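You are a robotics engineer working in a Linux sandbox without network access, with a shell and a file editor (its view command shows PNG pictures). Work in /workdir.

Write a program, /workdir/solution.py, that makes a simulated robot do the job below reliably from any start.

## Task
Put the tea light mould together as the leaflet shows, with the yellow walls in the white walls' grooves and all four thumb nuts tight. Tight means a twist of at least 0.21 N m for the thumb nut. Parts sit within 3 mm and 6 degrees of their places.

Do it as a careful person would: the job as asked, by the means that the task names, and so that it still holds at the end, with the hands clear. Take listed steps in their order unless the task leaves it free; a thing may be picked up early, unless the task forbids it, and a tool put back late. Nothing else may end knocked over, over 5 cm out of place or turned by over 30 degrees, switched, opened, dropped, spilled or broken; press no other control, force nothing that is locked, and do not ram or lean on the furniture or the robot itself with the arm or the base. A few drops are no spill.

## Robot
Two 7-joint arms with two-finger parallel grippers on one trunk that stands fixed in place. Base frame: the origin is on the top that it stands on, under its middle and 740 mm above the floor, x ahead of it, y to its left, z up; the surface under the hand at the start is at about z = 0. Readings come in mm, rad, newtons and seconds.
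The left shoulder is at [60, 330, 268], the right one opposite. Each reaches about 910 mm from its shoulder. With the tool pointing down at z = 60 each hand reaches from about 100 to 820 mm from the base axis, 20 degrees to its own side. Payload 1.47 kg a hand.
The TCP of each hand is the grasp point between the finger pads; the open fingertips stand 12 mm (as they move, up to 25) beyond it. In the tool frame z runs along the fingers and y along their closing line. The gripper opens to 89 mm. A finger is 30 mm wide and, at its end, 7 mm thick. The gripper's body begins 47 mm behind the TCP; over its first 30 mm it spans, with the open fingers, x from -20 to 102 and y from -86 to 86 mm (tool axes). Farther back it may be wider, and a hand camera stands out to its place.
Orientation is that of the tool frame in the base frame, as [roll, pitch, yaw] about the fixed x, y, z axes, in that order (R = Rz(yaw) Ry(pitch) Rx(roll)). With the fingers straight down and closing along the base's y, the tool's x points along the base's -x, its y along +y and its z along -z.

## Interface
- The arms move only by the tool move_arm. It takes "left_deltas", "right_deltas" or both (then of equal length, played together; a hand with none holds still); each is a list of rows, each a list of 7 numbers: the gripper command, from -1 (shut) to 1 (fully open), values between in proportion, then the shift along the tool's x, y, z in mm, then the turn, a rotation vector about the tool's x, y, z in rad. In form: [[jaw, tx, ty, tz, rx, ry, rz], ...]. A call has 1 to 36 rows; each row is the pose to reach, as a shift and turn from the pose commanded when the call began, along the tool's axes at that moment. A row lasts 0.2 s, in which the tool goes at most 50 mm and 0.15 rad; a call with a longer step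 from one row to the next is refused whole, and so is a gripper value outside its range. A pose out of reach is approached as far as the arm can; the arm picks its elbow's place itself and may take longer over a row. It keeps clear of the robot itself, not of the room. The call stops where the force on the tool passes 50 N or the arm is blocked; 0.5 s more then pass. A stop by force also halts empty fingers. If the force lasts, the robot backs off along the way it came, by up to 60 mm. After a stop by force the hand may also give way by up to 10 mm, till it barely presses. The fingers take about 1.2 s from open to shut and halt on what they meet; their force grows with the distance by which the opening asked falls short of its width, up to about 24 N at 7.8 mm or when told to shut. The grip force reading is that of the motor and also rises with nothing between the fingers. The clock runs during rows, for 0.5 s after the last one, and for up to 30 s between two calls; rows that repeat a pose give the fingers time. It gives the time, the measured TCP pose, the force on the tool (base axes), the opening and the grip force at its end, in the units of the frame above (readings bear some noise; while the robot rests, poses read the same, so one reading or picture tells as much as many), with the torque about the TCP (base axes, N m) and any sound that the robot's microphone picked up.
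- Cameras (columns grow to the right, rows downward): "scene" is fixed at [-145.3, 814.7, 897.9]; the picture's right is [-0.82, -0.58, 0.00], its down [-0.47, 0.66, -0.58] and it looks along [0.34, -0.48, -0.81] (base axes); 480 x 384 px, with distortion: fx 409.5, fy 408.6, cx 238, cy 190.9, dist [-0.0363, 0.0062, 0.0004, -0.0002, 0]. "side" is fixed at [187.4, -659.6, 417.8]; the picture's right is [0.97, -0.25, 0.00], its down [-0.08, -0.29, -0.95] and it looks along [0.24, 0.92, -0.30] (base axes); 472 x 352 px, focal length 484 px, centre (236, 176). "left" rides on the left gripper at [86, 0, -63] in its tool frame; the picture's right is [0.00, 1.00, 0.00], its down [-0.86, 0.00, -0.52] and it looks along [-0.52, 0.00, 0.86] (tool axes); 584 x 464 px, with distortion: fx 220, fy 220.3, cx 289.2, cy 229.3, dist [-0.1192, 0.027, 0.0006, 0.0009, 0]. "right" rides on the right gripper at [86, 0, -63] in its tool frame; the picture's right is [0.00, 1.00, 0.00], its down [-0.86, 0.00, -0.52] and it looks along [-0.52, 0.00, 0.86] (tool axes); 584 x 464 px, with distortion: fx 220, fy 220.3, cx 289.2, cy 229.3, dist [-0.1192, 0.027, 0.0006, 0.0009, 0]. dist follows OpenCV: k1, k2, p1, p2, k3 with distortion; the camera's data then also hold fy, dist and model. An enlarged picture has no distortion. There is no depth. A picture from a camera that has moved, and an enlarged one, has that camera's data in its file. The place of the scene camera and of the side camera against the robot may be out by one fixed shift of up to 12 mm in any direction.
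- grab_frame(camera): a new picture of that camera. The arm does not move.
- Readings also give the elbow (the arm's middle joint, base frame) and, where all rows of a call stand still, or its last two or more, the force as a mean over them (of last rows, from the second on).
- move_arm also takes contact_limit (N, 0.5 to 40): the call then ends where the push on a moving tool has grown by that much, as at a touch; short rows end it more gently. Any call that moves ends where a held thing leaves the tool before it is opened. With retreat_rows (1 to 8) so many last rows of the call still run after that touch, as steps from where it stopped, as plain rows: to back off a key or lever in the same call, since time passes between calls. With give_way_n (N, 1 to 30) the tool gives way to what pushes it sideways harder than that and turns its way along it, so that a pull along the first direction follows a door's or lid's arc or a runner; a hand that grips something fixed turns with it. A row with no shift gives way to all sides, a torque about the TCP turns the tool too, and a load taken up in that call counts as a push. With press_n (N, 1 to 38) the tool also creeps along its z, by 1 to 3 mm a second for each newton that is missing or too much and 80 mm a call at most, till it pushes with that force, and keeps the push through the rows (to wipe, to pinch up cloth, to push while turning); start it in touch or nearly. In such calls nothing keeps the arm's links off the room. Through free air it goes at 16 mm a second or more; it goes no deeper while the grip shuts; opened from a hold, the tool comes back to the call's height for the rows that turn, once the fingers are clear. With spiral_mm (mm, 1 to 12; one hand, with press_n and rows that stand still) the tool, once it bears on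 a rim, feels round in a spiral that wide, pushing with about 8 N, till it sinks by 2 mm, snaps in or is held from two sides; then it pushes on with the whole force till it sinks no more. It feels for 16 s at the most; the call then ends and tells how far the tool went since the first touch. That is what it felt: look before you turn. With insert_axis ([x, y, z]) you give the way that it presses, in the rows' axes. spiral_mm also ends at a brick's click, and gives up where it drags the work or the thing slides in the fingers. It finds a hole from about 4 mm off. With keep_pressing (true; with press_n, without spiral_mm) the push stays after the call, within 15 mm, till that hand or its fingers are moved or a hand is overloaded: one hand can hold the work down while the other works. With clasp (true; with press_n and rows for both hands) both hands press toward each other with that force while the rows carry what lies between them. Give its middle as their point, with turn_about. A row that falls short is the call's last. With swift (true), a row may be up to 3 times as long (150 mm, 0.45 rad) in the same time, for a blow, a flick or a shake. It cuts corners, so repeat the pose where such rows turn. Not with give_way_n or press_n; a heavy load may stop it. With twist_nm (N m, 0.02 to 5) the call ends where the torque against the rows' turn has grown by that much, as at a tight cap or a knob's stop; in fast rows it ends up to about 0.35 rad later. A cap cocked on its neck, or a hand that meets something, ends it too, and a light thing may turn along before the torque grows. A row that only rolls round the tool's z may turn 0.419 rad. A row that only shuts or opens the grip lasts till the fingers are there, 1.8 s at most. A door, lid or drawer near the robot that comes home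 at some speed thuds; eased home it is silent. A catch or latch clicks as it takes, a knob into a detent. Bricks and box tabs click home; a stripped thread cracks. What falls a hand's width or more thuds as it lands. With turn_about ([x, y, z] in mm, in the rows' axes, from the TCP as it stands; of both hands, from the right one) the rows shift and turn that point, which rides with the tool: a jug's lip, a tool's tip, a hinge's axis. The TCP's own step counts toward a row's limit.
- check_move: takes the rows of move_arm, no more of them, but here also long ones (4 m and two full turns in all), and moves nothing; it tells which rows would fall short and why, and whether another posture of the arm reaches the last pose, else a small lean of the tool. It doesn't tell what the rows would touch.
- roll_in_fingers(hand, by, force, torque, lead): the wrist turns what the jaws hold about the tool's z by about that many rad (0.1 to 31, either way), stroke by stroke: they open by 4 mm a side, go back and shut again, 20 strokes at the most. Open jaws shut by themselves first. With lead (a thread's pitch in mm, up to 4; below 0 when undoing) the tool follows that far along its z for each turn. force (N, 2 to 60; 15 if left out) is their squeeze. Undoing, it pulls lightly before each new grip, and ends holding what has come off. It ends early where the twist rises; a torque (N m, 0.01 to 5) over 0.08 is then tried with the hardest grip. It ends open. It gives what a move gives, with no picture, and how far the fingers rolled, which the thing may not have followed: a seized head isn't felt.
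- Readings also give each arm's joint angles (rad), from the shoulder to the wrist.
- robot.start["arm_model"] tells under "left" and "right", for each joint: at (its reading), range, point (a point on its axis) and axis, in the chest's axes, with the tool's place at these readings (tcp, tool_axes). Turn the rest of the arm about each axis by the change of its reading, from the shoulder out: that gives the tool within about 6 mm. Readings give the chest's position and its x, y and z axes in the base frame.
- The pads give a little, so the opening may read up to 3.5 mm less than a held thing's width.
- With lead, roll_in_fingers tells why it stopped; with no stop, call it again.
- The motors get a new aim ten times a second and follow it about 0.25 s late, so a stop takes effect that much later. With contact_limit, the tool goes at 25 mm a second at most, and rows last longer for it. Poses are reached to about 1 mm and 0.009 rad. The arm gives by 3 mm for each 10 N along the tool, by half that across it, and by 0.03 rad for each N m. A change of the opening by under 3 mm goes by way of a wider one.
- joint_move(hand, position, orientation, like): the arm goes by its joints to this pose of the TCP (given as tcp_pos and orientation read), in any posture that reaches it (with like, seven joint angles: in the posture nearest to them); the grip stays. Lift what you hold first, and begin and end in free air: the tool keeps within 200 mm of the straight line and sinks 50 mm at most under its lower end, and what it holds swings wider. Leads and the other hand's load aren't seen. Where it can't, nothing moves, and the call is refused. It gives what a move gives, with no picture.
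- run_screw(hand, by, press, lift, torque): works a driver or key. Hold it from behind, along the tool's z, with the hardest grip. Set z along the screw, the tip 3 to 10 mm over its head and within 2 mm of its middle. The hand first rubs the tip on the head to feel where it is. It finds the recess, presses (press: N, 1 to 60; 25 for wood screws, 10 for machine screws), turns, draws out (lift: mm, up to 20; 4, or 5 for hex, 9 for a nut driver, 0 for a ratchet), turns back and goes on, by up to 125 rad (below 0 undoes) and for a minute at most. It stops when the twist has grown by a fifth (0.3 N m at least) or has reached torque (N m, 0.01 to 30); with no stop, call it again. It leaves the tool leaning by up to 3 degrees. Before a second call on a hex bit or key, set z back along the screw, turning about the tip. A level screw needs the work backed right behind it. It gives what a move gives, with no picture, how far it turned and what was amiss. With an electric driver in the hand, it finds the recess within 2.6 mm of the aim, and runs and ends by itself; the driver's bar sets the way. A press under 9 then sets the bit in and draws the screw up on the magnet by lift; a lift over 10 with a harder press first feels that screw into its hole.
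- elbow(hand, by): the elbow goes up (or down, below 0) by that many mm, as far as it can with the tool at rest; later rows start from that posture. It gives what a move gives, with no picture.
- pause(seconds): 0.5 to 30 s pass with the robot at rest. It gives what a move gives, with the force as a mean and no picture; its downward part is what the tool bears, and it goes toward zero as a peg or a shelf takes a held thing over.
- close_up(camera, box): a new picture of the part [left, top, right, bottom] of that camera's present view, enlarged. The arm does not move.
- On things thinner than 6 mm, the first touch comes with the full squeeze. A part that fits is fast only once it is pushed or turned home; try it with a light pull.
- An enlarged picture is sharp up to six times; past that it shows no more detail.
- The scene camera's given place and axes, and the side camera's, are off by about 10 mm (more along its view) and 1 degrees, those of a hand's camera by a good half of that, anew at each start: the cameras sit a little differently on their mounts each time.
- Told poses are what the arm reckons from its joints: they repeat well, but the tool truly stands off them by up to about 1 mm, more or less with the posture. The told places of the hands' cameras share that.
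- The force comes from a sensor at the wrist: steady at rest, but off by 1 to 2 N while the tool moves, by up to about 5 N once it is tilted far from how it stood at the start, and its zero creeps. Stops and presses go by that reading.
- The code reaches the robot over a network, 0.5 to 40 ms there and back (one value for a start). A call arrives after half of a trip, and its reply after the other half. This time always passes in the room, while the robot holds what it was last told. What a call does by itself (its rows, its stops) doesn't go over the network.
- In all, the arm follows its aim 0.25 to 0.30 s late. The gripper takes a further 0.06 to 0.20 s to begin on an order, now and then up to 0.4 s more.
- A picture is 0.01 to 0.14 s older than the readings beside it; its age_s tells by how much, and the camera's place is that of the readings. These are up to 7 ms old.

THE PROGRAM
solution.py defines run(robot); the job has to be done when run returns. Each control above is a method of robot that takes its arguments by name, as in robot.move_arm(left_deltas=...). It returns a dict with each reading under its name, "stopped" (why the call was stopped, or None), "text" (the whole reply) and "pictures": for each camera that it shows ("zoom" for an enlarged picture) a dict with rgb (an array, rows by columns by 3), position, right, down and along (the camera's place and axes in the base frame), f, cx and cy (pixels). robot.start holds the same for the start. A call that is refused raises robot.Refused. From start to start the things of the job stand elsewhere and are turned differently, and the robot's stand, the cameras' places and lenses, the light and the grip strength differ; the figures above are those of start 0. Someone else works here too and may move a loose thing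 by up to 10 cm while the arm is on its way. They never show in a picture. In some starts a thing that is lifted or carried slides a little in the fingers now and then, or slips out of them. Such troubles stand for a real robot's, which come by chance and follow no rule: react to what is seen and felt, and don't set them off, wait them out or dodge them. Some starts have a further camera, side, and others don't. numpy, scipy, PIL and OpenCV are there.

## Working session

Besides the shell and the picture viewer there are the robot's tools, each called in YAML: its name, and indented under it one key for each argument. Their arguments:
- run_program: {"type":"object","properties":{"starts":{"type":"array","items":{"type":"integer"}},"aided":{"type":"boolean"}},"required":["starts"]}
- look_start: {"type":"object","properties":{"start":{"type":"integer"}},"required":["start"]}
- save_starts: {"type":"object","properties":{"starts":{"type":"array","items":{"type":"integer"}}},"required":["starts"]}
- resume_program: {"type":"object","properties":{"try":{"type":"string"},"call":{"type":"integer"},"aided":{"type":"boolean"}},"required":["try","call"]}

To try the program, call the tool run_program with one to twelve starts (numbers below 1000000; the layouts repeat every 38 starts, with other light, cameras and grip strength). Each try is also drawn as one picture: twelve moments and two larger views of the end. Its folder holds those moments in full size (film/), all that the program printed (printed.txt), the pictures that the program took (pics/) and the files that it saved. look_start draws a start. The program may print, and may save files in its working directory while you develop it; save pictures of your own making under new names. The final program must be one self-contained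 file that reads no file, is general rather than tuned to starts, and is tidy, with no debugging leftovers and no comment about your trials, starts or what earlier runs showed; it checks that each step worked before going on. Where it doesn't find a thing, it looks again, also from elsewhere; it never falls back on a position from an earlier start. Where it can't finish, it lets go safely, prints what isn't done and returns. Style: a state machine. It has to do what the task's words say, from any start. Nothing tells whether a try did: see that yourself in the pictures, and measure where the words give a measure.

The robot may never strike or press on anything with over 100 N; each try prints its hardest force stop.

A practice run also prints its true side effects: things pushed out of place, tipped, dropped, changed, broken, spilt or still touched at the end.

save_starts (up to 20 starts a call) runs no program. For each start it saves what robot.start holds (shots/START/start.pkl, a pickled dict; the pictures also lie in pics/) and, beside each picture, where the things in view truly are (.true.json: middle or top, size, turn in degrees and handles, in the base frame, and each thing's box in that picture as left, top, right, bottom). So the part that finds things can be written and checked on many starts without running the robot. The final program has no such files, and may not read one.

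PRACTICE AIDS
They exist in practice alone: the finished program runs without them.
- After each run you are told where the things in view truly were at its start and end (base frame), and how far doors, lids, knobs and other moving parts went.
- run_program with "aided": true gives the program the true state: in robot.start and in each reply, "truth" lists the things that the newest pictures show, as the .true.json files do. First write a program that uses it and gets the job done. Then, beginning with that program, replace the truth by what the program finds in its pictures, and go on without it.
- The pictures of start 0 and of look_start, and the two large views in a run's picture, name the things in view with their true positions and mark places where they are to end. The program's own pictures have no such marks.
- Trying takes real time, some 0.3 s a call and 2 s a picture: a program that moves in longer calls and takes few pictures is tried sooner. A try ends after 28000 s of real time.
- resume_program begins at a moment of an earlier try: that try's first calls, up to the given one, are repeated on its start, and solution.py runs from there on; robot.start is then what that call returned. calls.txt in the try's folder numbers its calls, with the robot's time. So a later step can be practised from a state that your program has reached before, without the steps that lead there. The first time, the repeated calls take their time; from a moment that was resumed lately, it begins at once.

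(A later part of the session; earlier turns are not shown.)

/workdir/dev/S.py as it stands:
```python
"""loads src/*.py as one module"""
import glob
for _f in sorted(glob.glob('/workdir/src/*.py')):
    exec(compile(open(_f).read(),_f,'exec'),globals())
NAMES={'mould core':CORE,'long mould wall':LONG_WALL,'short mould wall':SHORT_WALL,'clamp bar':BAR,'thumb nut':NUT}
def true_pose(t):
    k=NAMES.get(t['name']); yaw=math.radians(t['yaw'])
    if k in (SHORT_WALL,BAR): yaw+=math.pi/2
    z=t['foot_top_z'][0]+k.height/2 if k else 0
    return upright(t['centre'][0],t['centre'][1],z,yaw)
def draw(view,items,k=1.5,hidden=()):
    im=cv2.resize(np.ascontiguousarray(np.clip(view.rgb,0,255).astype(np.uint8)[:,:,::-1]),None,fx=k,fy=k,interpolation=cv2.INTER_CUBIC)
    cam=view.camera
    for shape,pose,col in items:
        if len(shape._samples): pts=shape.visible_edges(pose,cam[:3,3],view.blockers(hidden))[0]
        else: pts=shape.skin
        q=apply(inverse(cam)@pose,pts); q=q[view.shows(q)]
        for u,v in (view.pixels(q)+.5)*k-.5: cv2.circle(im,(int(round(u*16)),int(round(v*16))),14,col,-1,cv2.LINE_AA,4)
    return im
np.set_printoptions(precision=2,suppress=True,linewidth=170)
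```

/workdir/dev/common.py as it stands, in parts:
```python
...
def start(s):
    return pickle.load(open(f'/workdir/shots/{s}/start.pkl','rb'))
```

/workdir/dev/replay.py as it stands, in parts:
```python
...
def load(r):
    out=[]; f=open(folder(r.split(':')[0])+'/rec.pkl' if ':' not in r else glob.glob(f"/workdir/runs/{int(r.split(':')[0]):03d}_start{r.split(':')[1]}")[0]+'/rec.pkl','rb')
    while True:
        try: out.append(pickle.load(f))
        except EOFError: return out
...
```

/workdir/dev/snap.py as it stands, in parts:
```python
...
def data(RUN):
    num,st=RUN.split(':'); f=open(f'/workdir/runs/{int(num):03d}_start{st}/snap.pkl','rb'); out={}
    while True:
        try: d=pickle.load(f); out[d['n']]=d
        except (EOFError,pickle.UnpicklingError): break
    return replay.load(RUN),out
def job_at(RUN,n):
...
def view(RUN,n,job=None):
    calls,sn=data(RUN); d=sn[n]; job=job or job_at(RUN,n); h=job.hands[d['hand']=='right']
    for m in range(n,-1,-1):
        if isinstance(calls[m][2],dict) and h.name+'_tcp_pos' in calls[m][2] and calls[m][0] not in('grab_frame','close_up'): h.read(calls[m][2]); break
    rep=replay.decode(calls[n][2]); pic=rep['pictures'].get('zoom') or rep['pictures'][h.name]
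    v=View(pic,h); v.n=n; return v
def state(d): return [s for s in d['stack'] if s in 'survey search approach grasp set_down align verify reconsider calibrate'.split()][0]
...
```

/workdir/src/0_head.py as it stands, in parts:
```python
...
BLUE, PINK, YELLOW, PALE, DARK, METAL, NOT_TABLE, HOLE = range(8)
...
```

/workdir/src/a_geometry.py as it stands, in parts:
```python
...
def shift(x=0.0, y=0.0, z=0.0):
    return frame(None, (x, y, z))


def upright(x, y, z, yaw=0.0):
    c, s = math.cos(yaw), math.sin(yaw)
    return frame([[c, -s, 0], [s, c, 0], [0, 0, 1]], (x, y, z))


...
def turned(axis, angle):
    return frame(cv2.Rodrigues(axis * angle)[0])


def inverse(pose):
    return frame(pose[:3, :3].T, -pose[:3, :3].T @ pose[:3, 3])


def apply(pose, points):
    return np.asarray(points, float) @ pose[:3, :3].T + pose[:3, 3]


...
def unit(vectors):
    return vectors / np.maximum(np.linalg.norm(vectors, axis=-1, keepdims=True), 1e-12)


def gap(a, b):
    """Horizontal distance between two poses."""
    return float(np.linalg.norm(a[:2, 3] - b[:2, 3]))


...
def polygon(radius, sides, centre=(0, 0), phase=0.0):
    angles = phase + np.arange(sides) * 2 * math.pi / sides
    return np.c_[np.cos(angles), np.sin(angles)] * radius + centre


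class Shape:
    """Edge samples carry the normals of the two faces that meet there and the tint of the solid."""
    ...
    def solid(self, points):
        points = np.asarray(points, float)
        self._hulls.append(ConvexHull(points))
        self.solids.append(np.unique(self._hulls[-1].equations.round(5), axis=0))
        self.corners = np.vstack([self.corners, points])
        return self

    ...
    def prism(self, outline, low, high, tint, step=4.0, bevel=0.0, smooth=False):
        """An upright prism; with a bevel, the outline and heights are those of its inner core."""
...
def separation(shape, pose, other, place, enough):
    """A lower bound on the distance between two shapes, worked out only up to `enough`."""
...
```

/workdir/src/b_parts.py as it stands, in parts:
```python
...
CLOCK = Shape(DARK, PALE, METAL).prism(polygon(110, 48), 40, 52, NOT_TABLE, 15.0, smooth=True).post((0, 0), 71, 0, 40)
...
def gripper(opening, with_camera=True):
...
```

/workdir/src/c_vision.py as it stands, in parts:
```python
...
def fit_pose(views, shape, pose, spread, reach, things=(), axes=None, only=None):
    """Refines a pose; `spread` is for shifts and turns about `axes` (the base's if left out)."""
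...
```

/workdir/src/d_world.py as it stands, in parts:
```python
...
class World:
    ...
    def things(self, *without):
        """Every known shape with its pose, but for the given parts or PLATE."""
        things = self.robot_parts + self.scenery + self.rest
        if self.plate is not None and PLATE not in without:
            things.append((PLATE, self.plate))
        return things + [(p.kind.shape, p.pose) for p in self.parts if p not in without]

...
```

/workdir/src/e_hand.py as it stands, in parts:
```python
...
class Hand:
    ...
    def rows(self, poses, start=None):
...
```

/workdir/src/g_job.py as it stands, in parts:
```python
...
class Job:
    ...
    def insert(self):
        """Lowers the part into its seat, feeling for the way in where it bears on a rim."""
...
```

View /workdir/tmp/a.png

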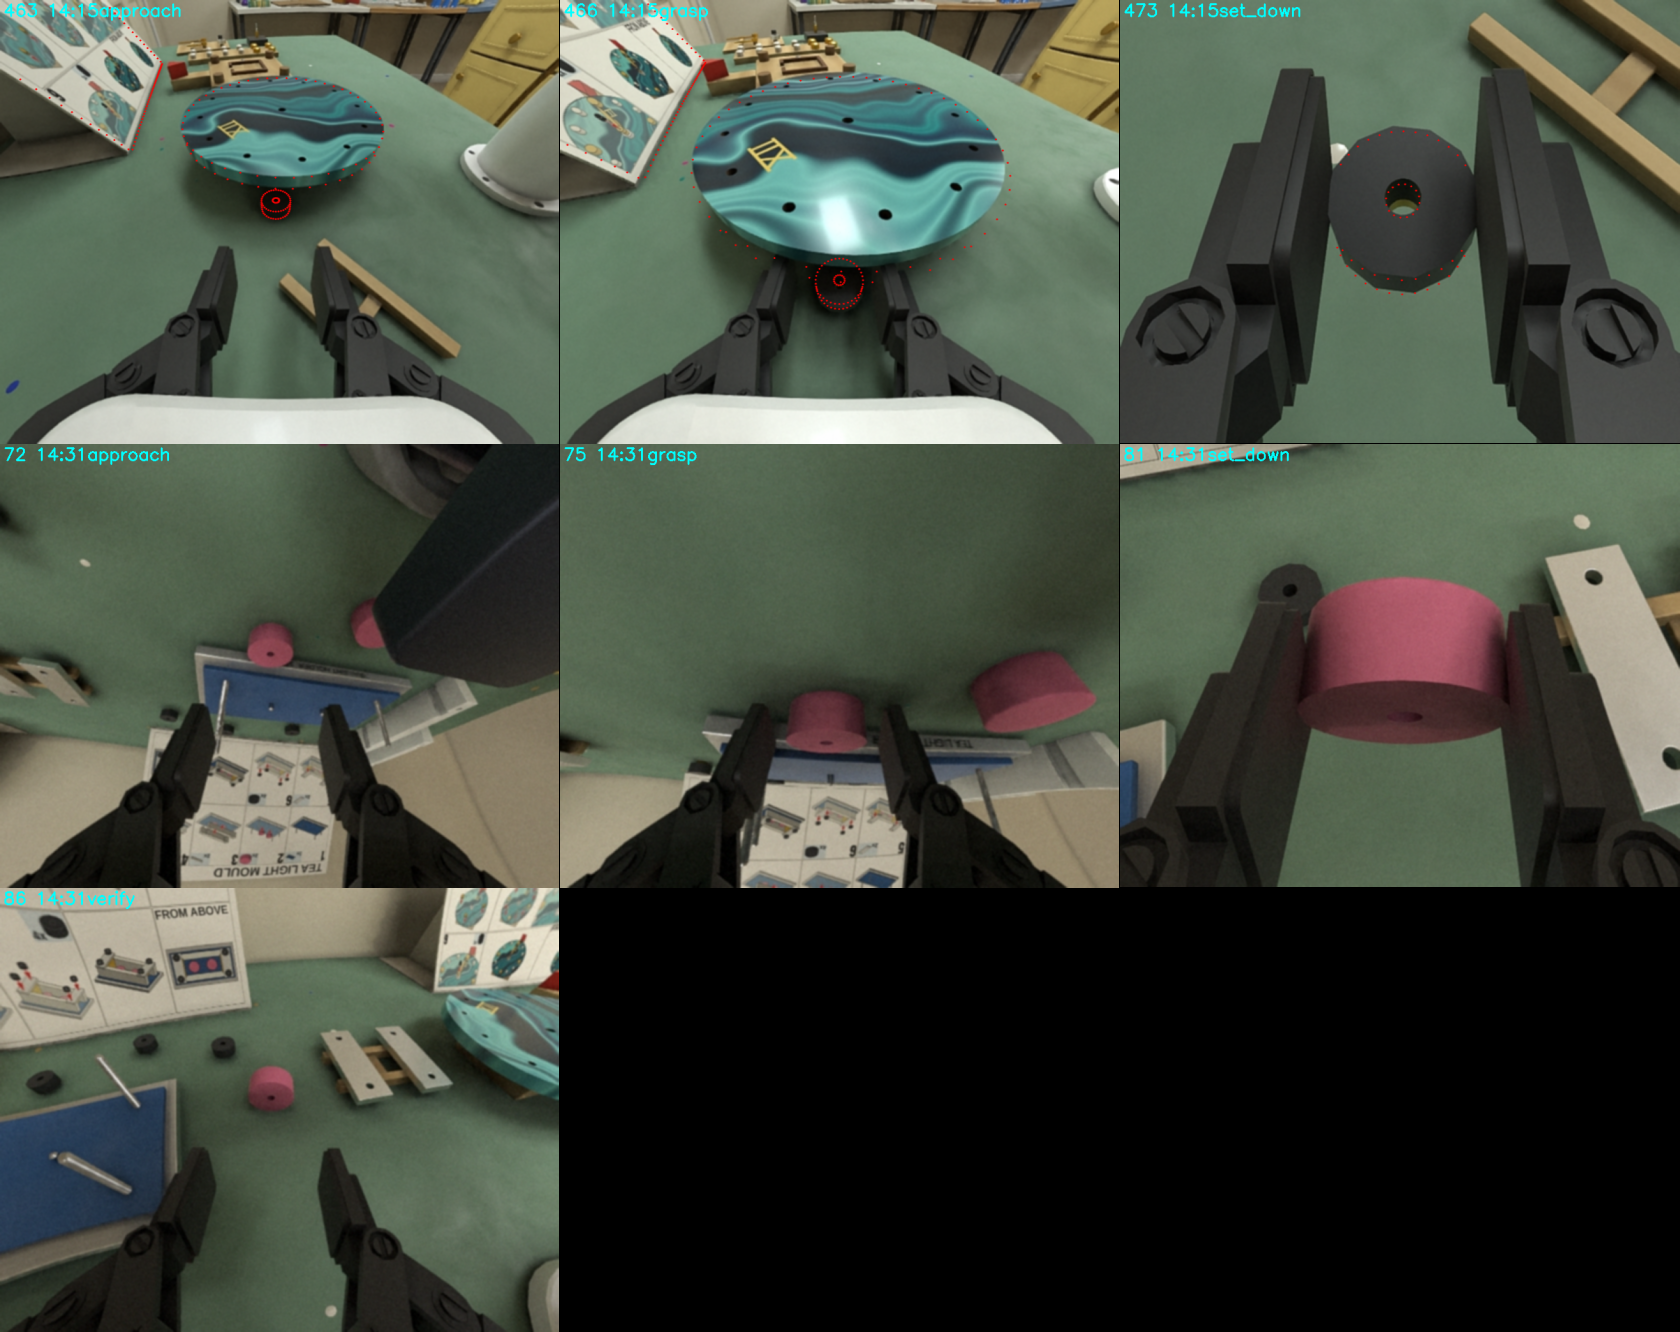

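```bash
cd /workdir; cat > tmp/t7.py <<'EOF'
import sys; sys.path.insert(0,'/workdir/dev')
from snap import *
RUN='14:15'; calls,sn=data(RUN)
for n in sorted(sn):
    d=sn[n]
    if not d['cal'] or n>480: continue
    j=job_at(RUN,n); v=view(RUN,n,j); w=j.world
    c=[p for s,p in w.scenery if s is CLOCK][0]
    if gap(v.camera,c)>420: continue
    w.scenery=[t for t in w.scenery if t[0] is not CLOCK]
    f=fit_pose([v],CLOCK,c,(8,8,.3,.003,.003,.01),16,w.things())
    if f.count>20: print(n,state(d),d['hand'],c[:2,3],f.pose[:2,3],f'{f.support:.2f} {f.count}')
EOF
python3 tmp/t7.py; python3 dev/replay.py 14:15 264 276 | cut -c1-170
```

```text
227 approach left [ 336.89 -450.16] [ 335.94 -450.93] 1.00 25
268 approach right [ 336.89 -450.16] [ 337.49 -450.63] 0.97 40
463 approach left [ 336.89 -450.16] [ 337.04 -451.31] 0.94 50
466 grasp left [ 336.89 -450.16] [ 337.12 -457.99] 0.67 48
478 verify left [ 336.89 -450.16] [ 335.79 -464.54] 0.88 50
264 close_up
266 move_ r 15  t329 [350.4, -272.7, 133.3] w 52.0 F [-0.1, -0.3, 0.4] T [0.06, -0.04, 0.0] 
267 pause r  {'seconds': 0.5} t330 [350.4, -272.7, 133.2] w 52.0 F [-0.2, -0.4, 0.5] T [0.07, -0.06, 0.0] 
268 grab_frame
269 move_ r 4  t331 [350.3, -272.7, 83.2] w 52.0 F [-0.4, -0.5, 0.6] T [0.09, -0.09, 0.01] 
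270 move_ r 12 {'contact_limit': 6} t334 [350.0, -272.3, 38.8] w 52.0 F [-0.3, -0.2, 0.6] T [0.05, -0.07, 0.0] 
271 grab_frame
272 move_ r 1  t336 [350.1, -272.2, 38.5] w 35.9 F [-0.6, 0.0, 1.2] T [0.05, -0.08, 0.0] 
273 move_ r 6  t338 [349.5, -272.8, 131.8] w 35.9 F [-0.3, -0.3, -0.2] T [0.07, -0.05, -0.01] 
275 move_ r 11  t341 [328.4, 132.3, 132.6] w 35.9 F [-0.2, -0.3, -0.1] T [0.07, -0.06, 0.0] 
276 pause r  {'seconds': 0.5} t342 [328.4, 132.1, 132.2] w 35.9 F [-0.1, -0.3, -0.1] T [0.07, -0.05, 0.0] 
```

```bash
cd /workdir; cat > tmp/t8.py <<'EOF'
import sys; sys.path.insert(0,'/workdir/dev')
from snap import *
RUN='14:15'; j=job_at(RUN,466); v=view(RUN,466,j); w=j.world
c=[p for s,p in w.scenery if s is CLOCK][0]
print(v.tool[:3,3],j.part.pose[:3,3],(j.part.pose@inverse(j.d['in_hand']))[:3,3], j.d['in_hand'][:3,3])
for back in (0,3,6,10,20): print(back,separation(gripper(43),v.tool@shift(z=-back),CLOCK,c,20))
g=gripper(43)
for k,h in enumerate(g._hulls):
    s=Shape().solid(h.points); print(k,separation(s,v.tool,CLOCK,c,20).round(1),end='; ')
j=job_at(RUN,463); v=view(RUN,463,j)
for lo,hi,r in ((40,52,110),(42,52,110),(44,52,110),(40,50,110),(40,52,108),(44,54,110)):
    sh=Shape().prism(polygon(r, 48), lo, hi, NOT_TABLE, 15.0, smooth=True)
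    f=fit_pose([v],sh,upright(336,-450,0),(.01,.01,.01,.0001,.0001,.0001),3,[]); print(lo,hi,r,round(f.support,2),round(f.score,2))
im=draw(v,[(CLOCK,upright(336,-450,0),(0,0,255))],3); cv2.imwrite('/workdir/tmp/a.png',im[150:750,450:1350])
EOF
python3 tmp/t8.py; grep -h -A12 '"resin clock face"' shots/15/pics/*.true.json shots/15/*.true.json 2>/dev/null | tr -d ' \n' | cut -c1-600
```

```text
[ 376.7 -341.6   30.7] [ 369.78 -356.31    7.5 ] [ 374.2  -339.79   24.75] [-9.39 -0.   22.4 ]
0 -3.203127159198779
3 -3.1828186956262314
6 -3.1828186956261746
10 -3.1828186956261746
20 -3.2857930207504182
0 -3.2; 1 1.4; 2 9.3; 3 13.7; 4 -1.8; 5 3.0; 6 11.8; 7 14.9; {"time_s":0.0,"things":[{"name":"mouldplate","centre":[323.0,39.0,39.0],"size":[250.0,140.0,77.0],"yaw":-93.0,"tilt":0,"foot_top_z":[0.0,77.0],"box":[-35,-27,223,127]},{"name":"mouldcore","centre":[125.0,136.0,10.0],"size":[40.0,40.0,19.0],"yaw":93.0,"tilt":0,"foot_top_z":[0.0,19.0]},{"name":"longmouldwall","centre":[351.0,239.0,20.0],"size":[220.0,20.0,40.0],"yaw":180.0,"tilt":0,"foot_top_z":[0.0,40.0],"box":[249,-9,277,161]},{"name":"shortmouldwall","centre":[529.0,391.0,20.0],"size":[12.0,65.0,40.0],"yaw":174.0,"tilt":0,"foot_top_z":[0.0,40.0],"box":[338,189,381,207]},{"name":"clampbar","ceTraceback (most recent call last):
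  File "/workdir/tmp/t8.py", line 9, in <module>
    s=Shape().solid(h.points); print(k,separation(s,v.tool,CLOCK,c,20).round(1),end='; ')
                                       ^^^^^^^^^^^^^^^^^^^^^^^^^^^^^^^^^^^^^
AttributeError: 'int' object has no attribute 'round'
```

View /workdir/tmp/a.png

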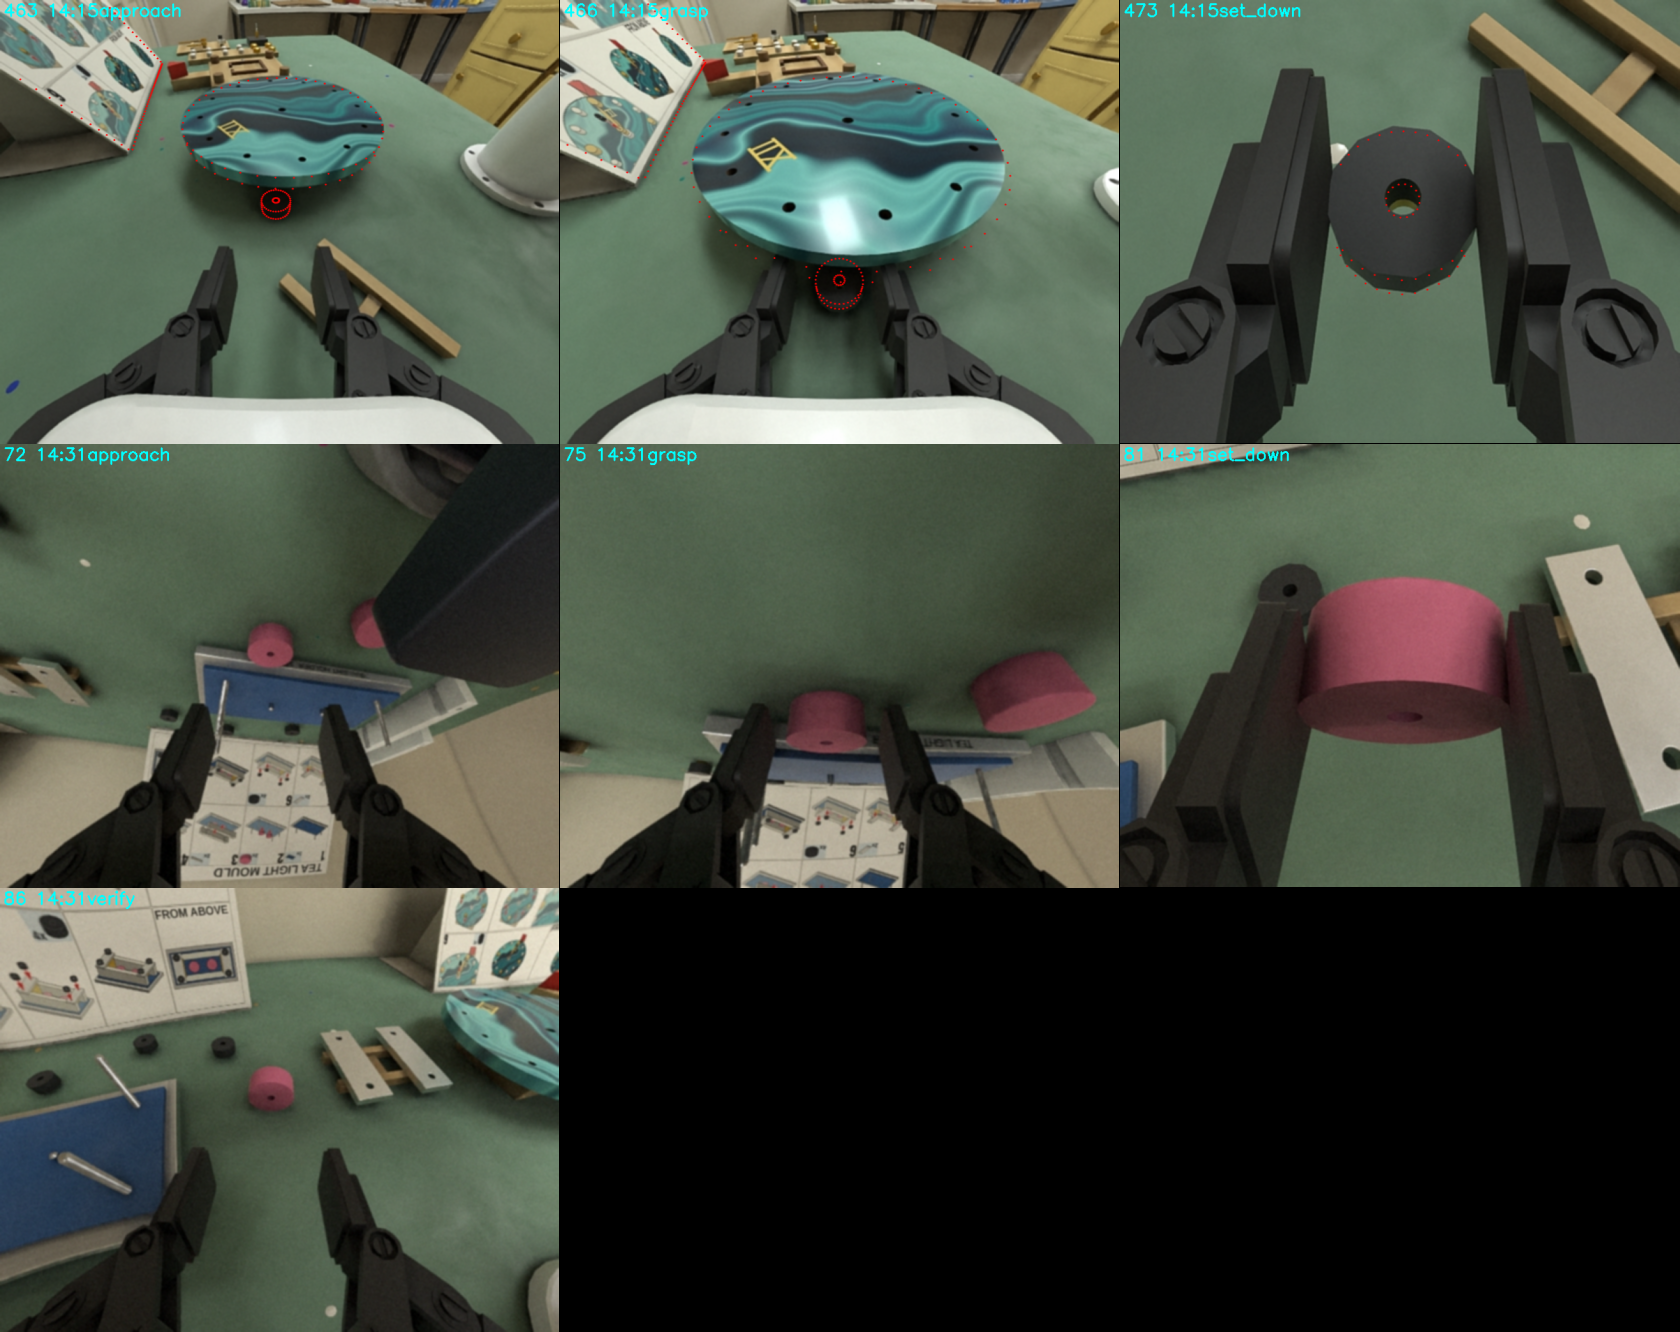

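```bash
cd /workdir; python3 - <<'EOF'
import sys; sys.path.insert(0,'/workdir/dev')
import replay,numpy as np
c=replay.load('14:15')
for i in (459,460,461,464,465,467,468):
    n,kw,rep=c[i]; print(i,n,np.round(kw.get('left_deltas',[0])[-1],3),rep.get('left_joint angles'),rep.get('left_orientation'),rep.get('left_elbow'))
    if i in(459,460,465): print('   ',rep['text'][:420].replace('\n',' | '))
print(c[0][2]['arm_model']['left']['range'])
EOF
```

```text
459 check_move [-2.50000e-02  1.58924e+02  1.67455e+02  1.36448e+02 -8.98000e-01
  9.22000e-01  1.32300e+00] None None None
    every row is in reach
460 check_move [-2.50000e-02  1.44508e+02  3.55796e+02  1.36167e+02 -8.97000e-01
  9.23000e-01  1.32200e+00] None None None
    every row is in reach
461 move_arm [-2.50000e-02  1.44508e+02  3.55796e+02  1.36167e+02 -8.97000e-01
  9.23000e-01  1.32200e+00] [-0.014, 1.26, 1.14, 1.81, 0.73, 0.168, -2.136] [3.14, -1.178, -1.829] [345.9, 286.0, 337.0]
464 move_arm [-2.5000e-02 -1.3400e-01 -3.8800e-01  5.1302e+01 -1.0000e-03  0.0000e+00
  1.0000e-03] [0.14, 1.34, 1.114, 1.662, 0.702, 0.143, -2.114] [3.14, -1.176, -1.829] [341.0, 243.1, 313.0]
465 move_arm [-2.5000e-02 -1.8900e-01  7.1000e-02  4.5029e+01 -0.0000e+00  1.0000e-03
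  0.0000e+00] [0.279, 1.403, 1.094, 1.501, 0.674, 0.143, -2.082] [-3.131, -1.181, -1.84] [328.9, 204.0, 293.1]
    t: 692.4 | left_tcp_pos: [376.7, -341.6, 30.7] | left_orientation: [-3.131, -1.181, -1.84] | left_force: [0.0, -0.1, 0.5] | left_torque: [0.08, -0.02, 0.01] | left_width: 43.2 | left_gripper_force: 0.1 | left_joint angles: [0.279, 1.403, 1.094, 1.501, 0.674, 0.143, -2.082] | left_elbow: [328.9, 204.0, 293.1] | right_tcp_pos: [191.5, -621.1, 381.0] | right_orientation: [3.14, 0.0, -1.096] | right_force: [-0.5, -0.4, 1.1] | right_torque: [0.0
467 move_arm [-1.  0.  0.  0.  0.  0.  0.] [0.276, 1.408, 1.103, 1.503, 0.67, 0.147, -2.089] [-3.128, -1.19, -1.847] [329.0, 204.8, 292.0]
468 move_arm [-1.0000e+00  2.7850e+00 -1.5000e-02 -5.1115e+01  0.0000e+00  0.0000e+00
  0.0000e+00] [0.115, 1.337, 1.127, 1.684, 0.679, 0.141, -2.101] [-3.142, -1.182, -1.834] [343.2, 249.8, 313.9]
[[-3.05433, 3.05433], [-2.02458, 2.05949], [-3.05433, 3.05433], [-0.05236, 3.15905], [-3.05433, 3.05433], [-1.65806, 3.10669], [-3.05433, 3.05433]]
```

```bash
cd /workdir; cat > dev/fk.py <<'EOF'
import sys; sys.path.insert(0,'/workdir/dev')
from S import *
def fk(start,name,q):
    m=start['arm_model'][name]; T=shift(*start['chest position']); P=[];A=[]
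    for p,a,at,v in zip(m['point'],m['axis'],m['at'],q):
        P.append(apply(T,[p])[0]); A.append(T[:3,:3]@a); T=T@shift(*p)@turned(unit(np.array(a)),v-at)@shift(*-np.array(p))
    return np.array(P),np.array(A),apply(T,[m['tcp']])[0]
EOF
cat > tmp/t9.py <<'EOF'
import sys; sys.path.insert(0,'/workdir/dev')
from fk import *; import replay,glob
c=replay.load('14:15'); st=c[0][2]
for i in (0,461,465,475):
    P,A,t=fk(st,'left',c[i][2]['left_joint angles']); print(i,t,c[i][2]['left_elbow']); print(np.c_[P,A].round(2))
for R in ('14:1','14:5','14:8','14:22','14:15','14:31'):
    c=replay.load(R); st=c[0][2]; rows=[]
    for i,(n,kw,rep) in enumerate(c[:700]):
        if n=='move_arm' and isinstance(rep,dict):
            for h in ('left','right'):
                if h+'_deltas' in kw:
                    q=rep[h+'_joint angles']; P,A,t=fk(st,h,q); rows.append((P[3,2],P[5,2],P[3,0],P[5,0],abs(q[2]),i))
    r=np.array(rows); print(R,'min elbow z',r[r[:,0].argmin()].round(1),'min wrist z',r[r[:,1].argmin()].round(1),'max elbow x',r[:,2].max().round(),'max |J3|',r[:,4].max())
EOF
python3 tmp/t9.py
```

```text
0 [466.17 269.88 304.84] [71.0, 430.8, 547.9]
[[ 60.   330.1  267.9    0.     0.    -1.  ]
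 [ 60.   330.1  267.9    0.95   0.31   0.  ]
 [ 21.92 445.06 534.7    0.13  -0.39  -0.91]
 [ 70.61 430.56 547.92   0.35   0.88  -0.33]
 [397.36 301.93 551.7   -0.88   0.43   0.2 ]
 [397.36 301.93 551.7    0.43   0.9    0.  ]
 [465.98 269.33 454.64  -0.    -0.     1.  ]]
461 [ 397.37 -254.13   63.52] [345.9, 286.0, 337.0]
[[  60.    330.1   267.9     0.      0.     -1.  ]
 [  60.    330.1   267.9    -0.01    1.      0.  ]
 [ 338.93  333.96  357.54   -0.95   -0.01   -0.31]
 [ 346.3   286.33  336.72    0.27    0.42   -0.87]
 [ 390.03  -32.14  195.35    0.09    0.88    0.46]
 [ 390.03  -32.14  195.35   -0.44    0.45   -0.78]
 [ 432.91 -120.26  120.58    0.24    0.89    0.38]]
465 [ 377.2  -341.43   30.  ] [328.9, 204.0, 293.1]
[[  60.    330.1   267.9     0.      0.     -1.  ]
 [  60.    330.1   267.9     0.28    0.96    0.  ]
 [ 337.7   250.5   316.87   -0.95    0.27   -0.17]
 [ 328.72  204.52  293.17    0.27    0.4    -0.88]
 [ 367.14 -117.28  157.93    0.1     0.89    0.44]
 [ 367.14 -117.28  157.93   -0.39    0.44   -0.81]
 [ 412.19 -207.31   86.81    0.23    0.9     0.38]]
475 [ 442.77 -170.94   35.36] [333.1, 311.3, 384.7]
[[ 60.   330.1  267.9    0.     0.    -1.  ]
 [ 60.   330.1  267.9   -0.09   1.     0.  ]
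 [314.39 353.27 411.42  -0.87  -0.08  -0.49]
 [332.75 311.37 385.68   0.35   0.6   -0.72]
 [424.39  29.91 196.71  -0.06   0.78   0.62]
 [424.39  29.91 196.71  -0.3    0.58  -0.76]
 [474.49 -48.94 116.3    0.21   0.81   0.54]]
14:1 min elbow z [ 401.7  593.5 -153.7  132.6    0.7  244. ] min wrist z [563.9 273.6  45.7 110.3   0.1  83. ] max elbow x 208.0 max |J3| 1.805
14:5 min elbow z [ 427.8  421.9 -143.6  203.1    0.7   22. ] min wrist z [561.6 273.1  64.5 107.5   0.9  66. ] max elbow x 247.0 max |J3| 1.703
14:8 min elbow z [ 250.9  421.7 -204.9  -40.4    0.8  474. ] min wrist z [555.9 274.1 -15.4 102.9   0.8  45. ] max elbow x 313.0 max |J3| 1.71
14:22 min elbow z [349.8 627.  -97.  111.8   0.6 277. ] min wrist z [520.8 274.  -25.3  33.5   0.8 166. ] max elbow x 256.0 max |J3| 2.028
14:15 min elbow z [233.3 333.5 270.6 337.5   1.8 338. ] min wrist z [293.2 157.9 328.7 367.1   1.1 465. ] max elbow x 348.0 max |J3| 2.496
14:31 min elbow z [444.6 184.8 192.1  95.3   0.7  83. ] min wrist z [444.6 184.8 192.1  95.3   0.7  83. ] max elbow x 192.0 max |J3| 1.787
```

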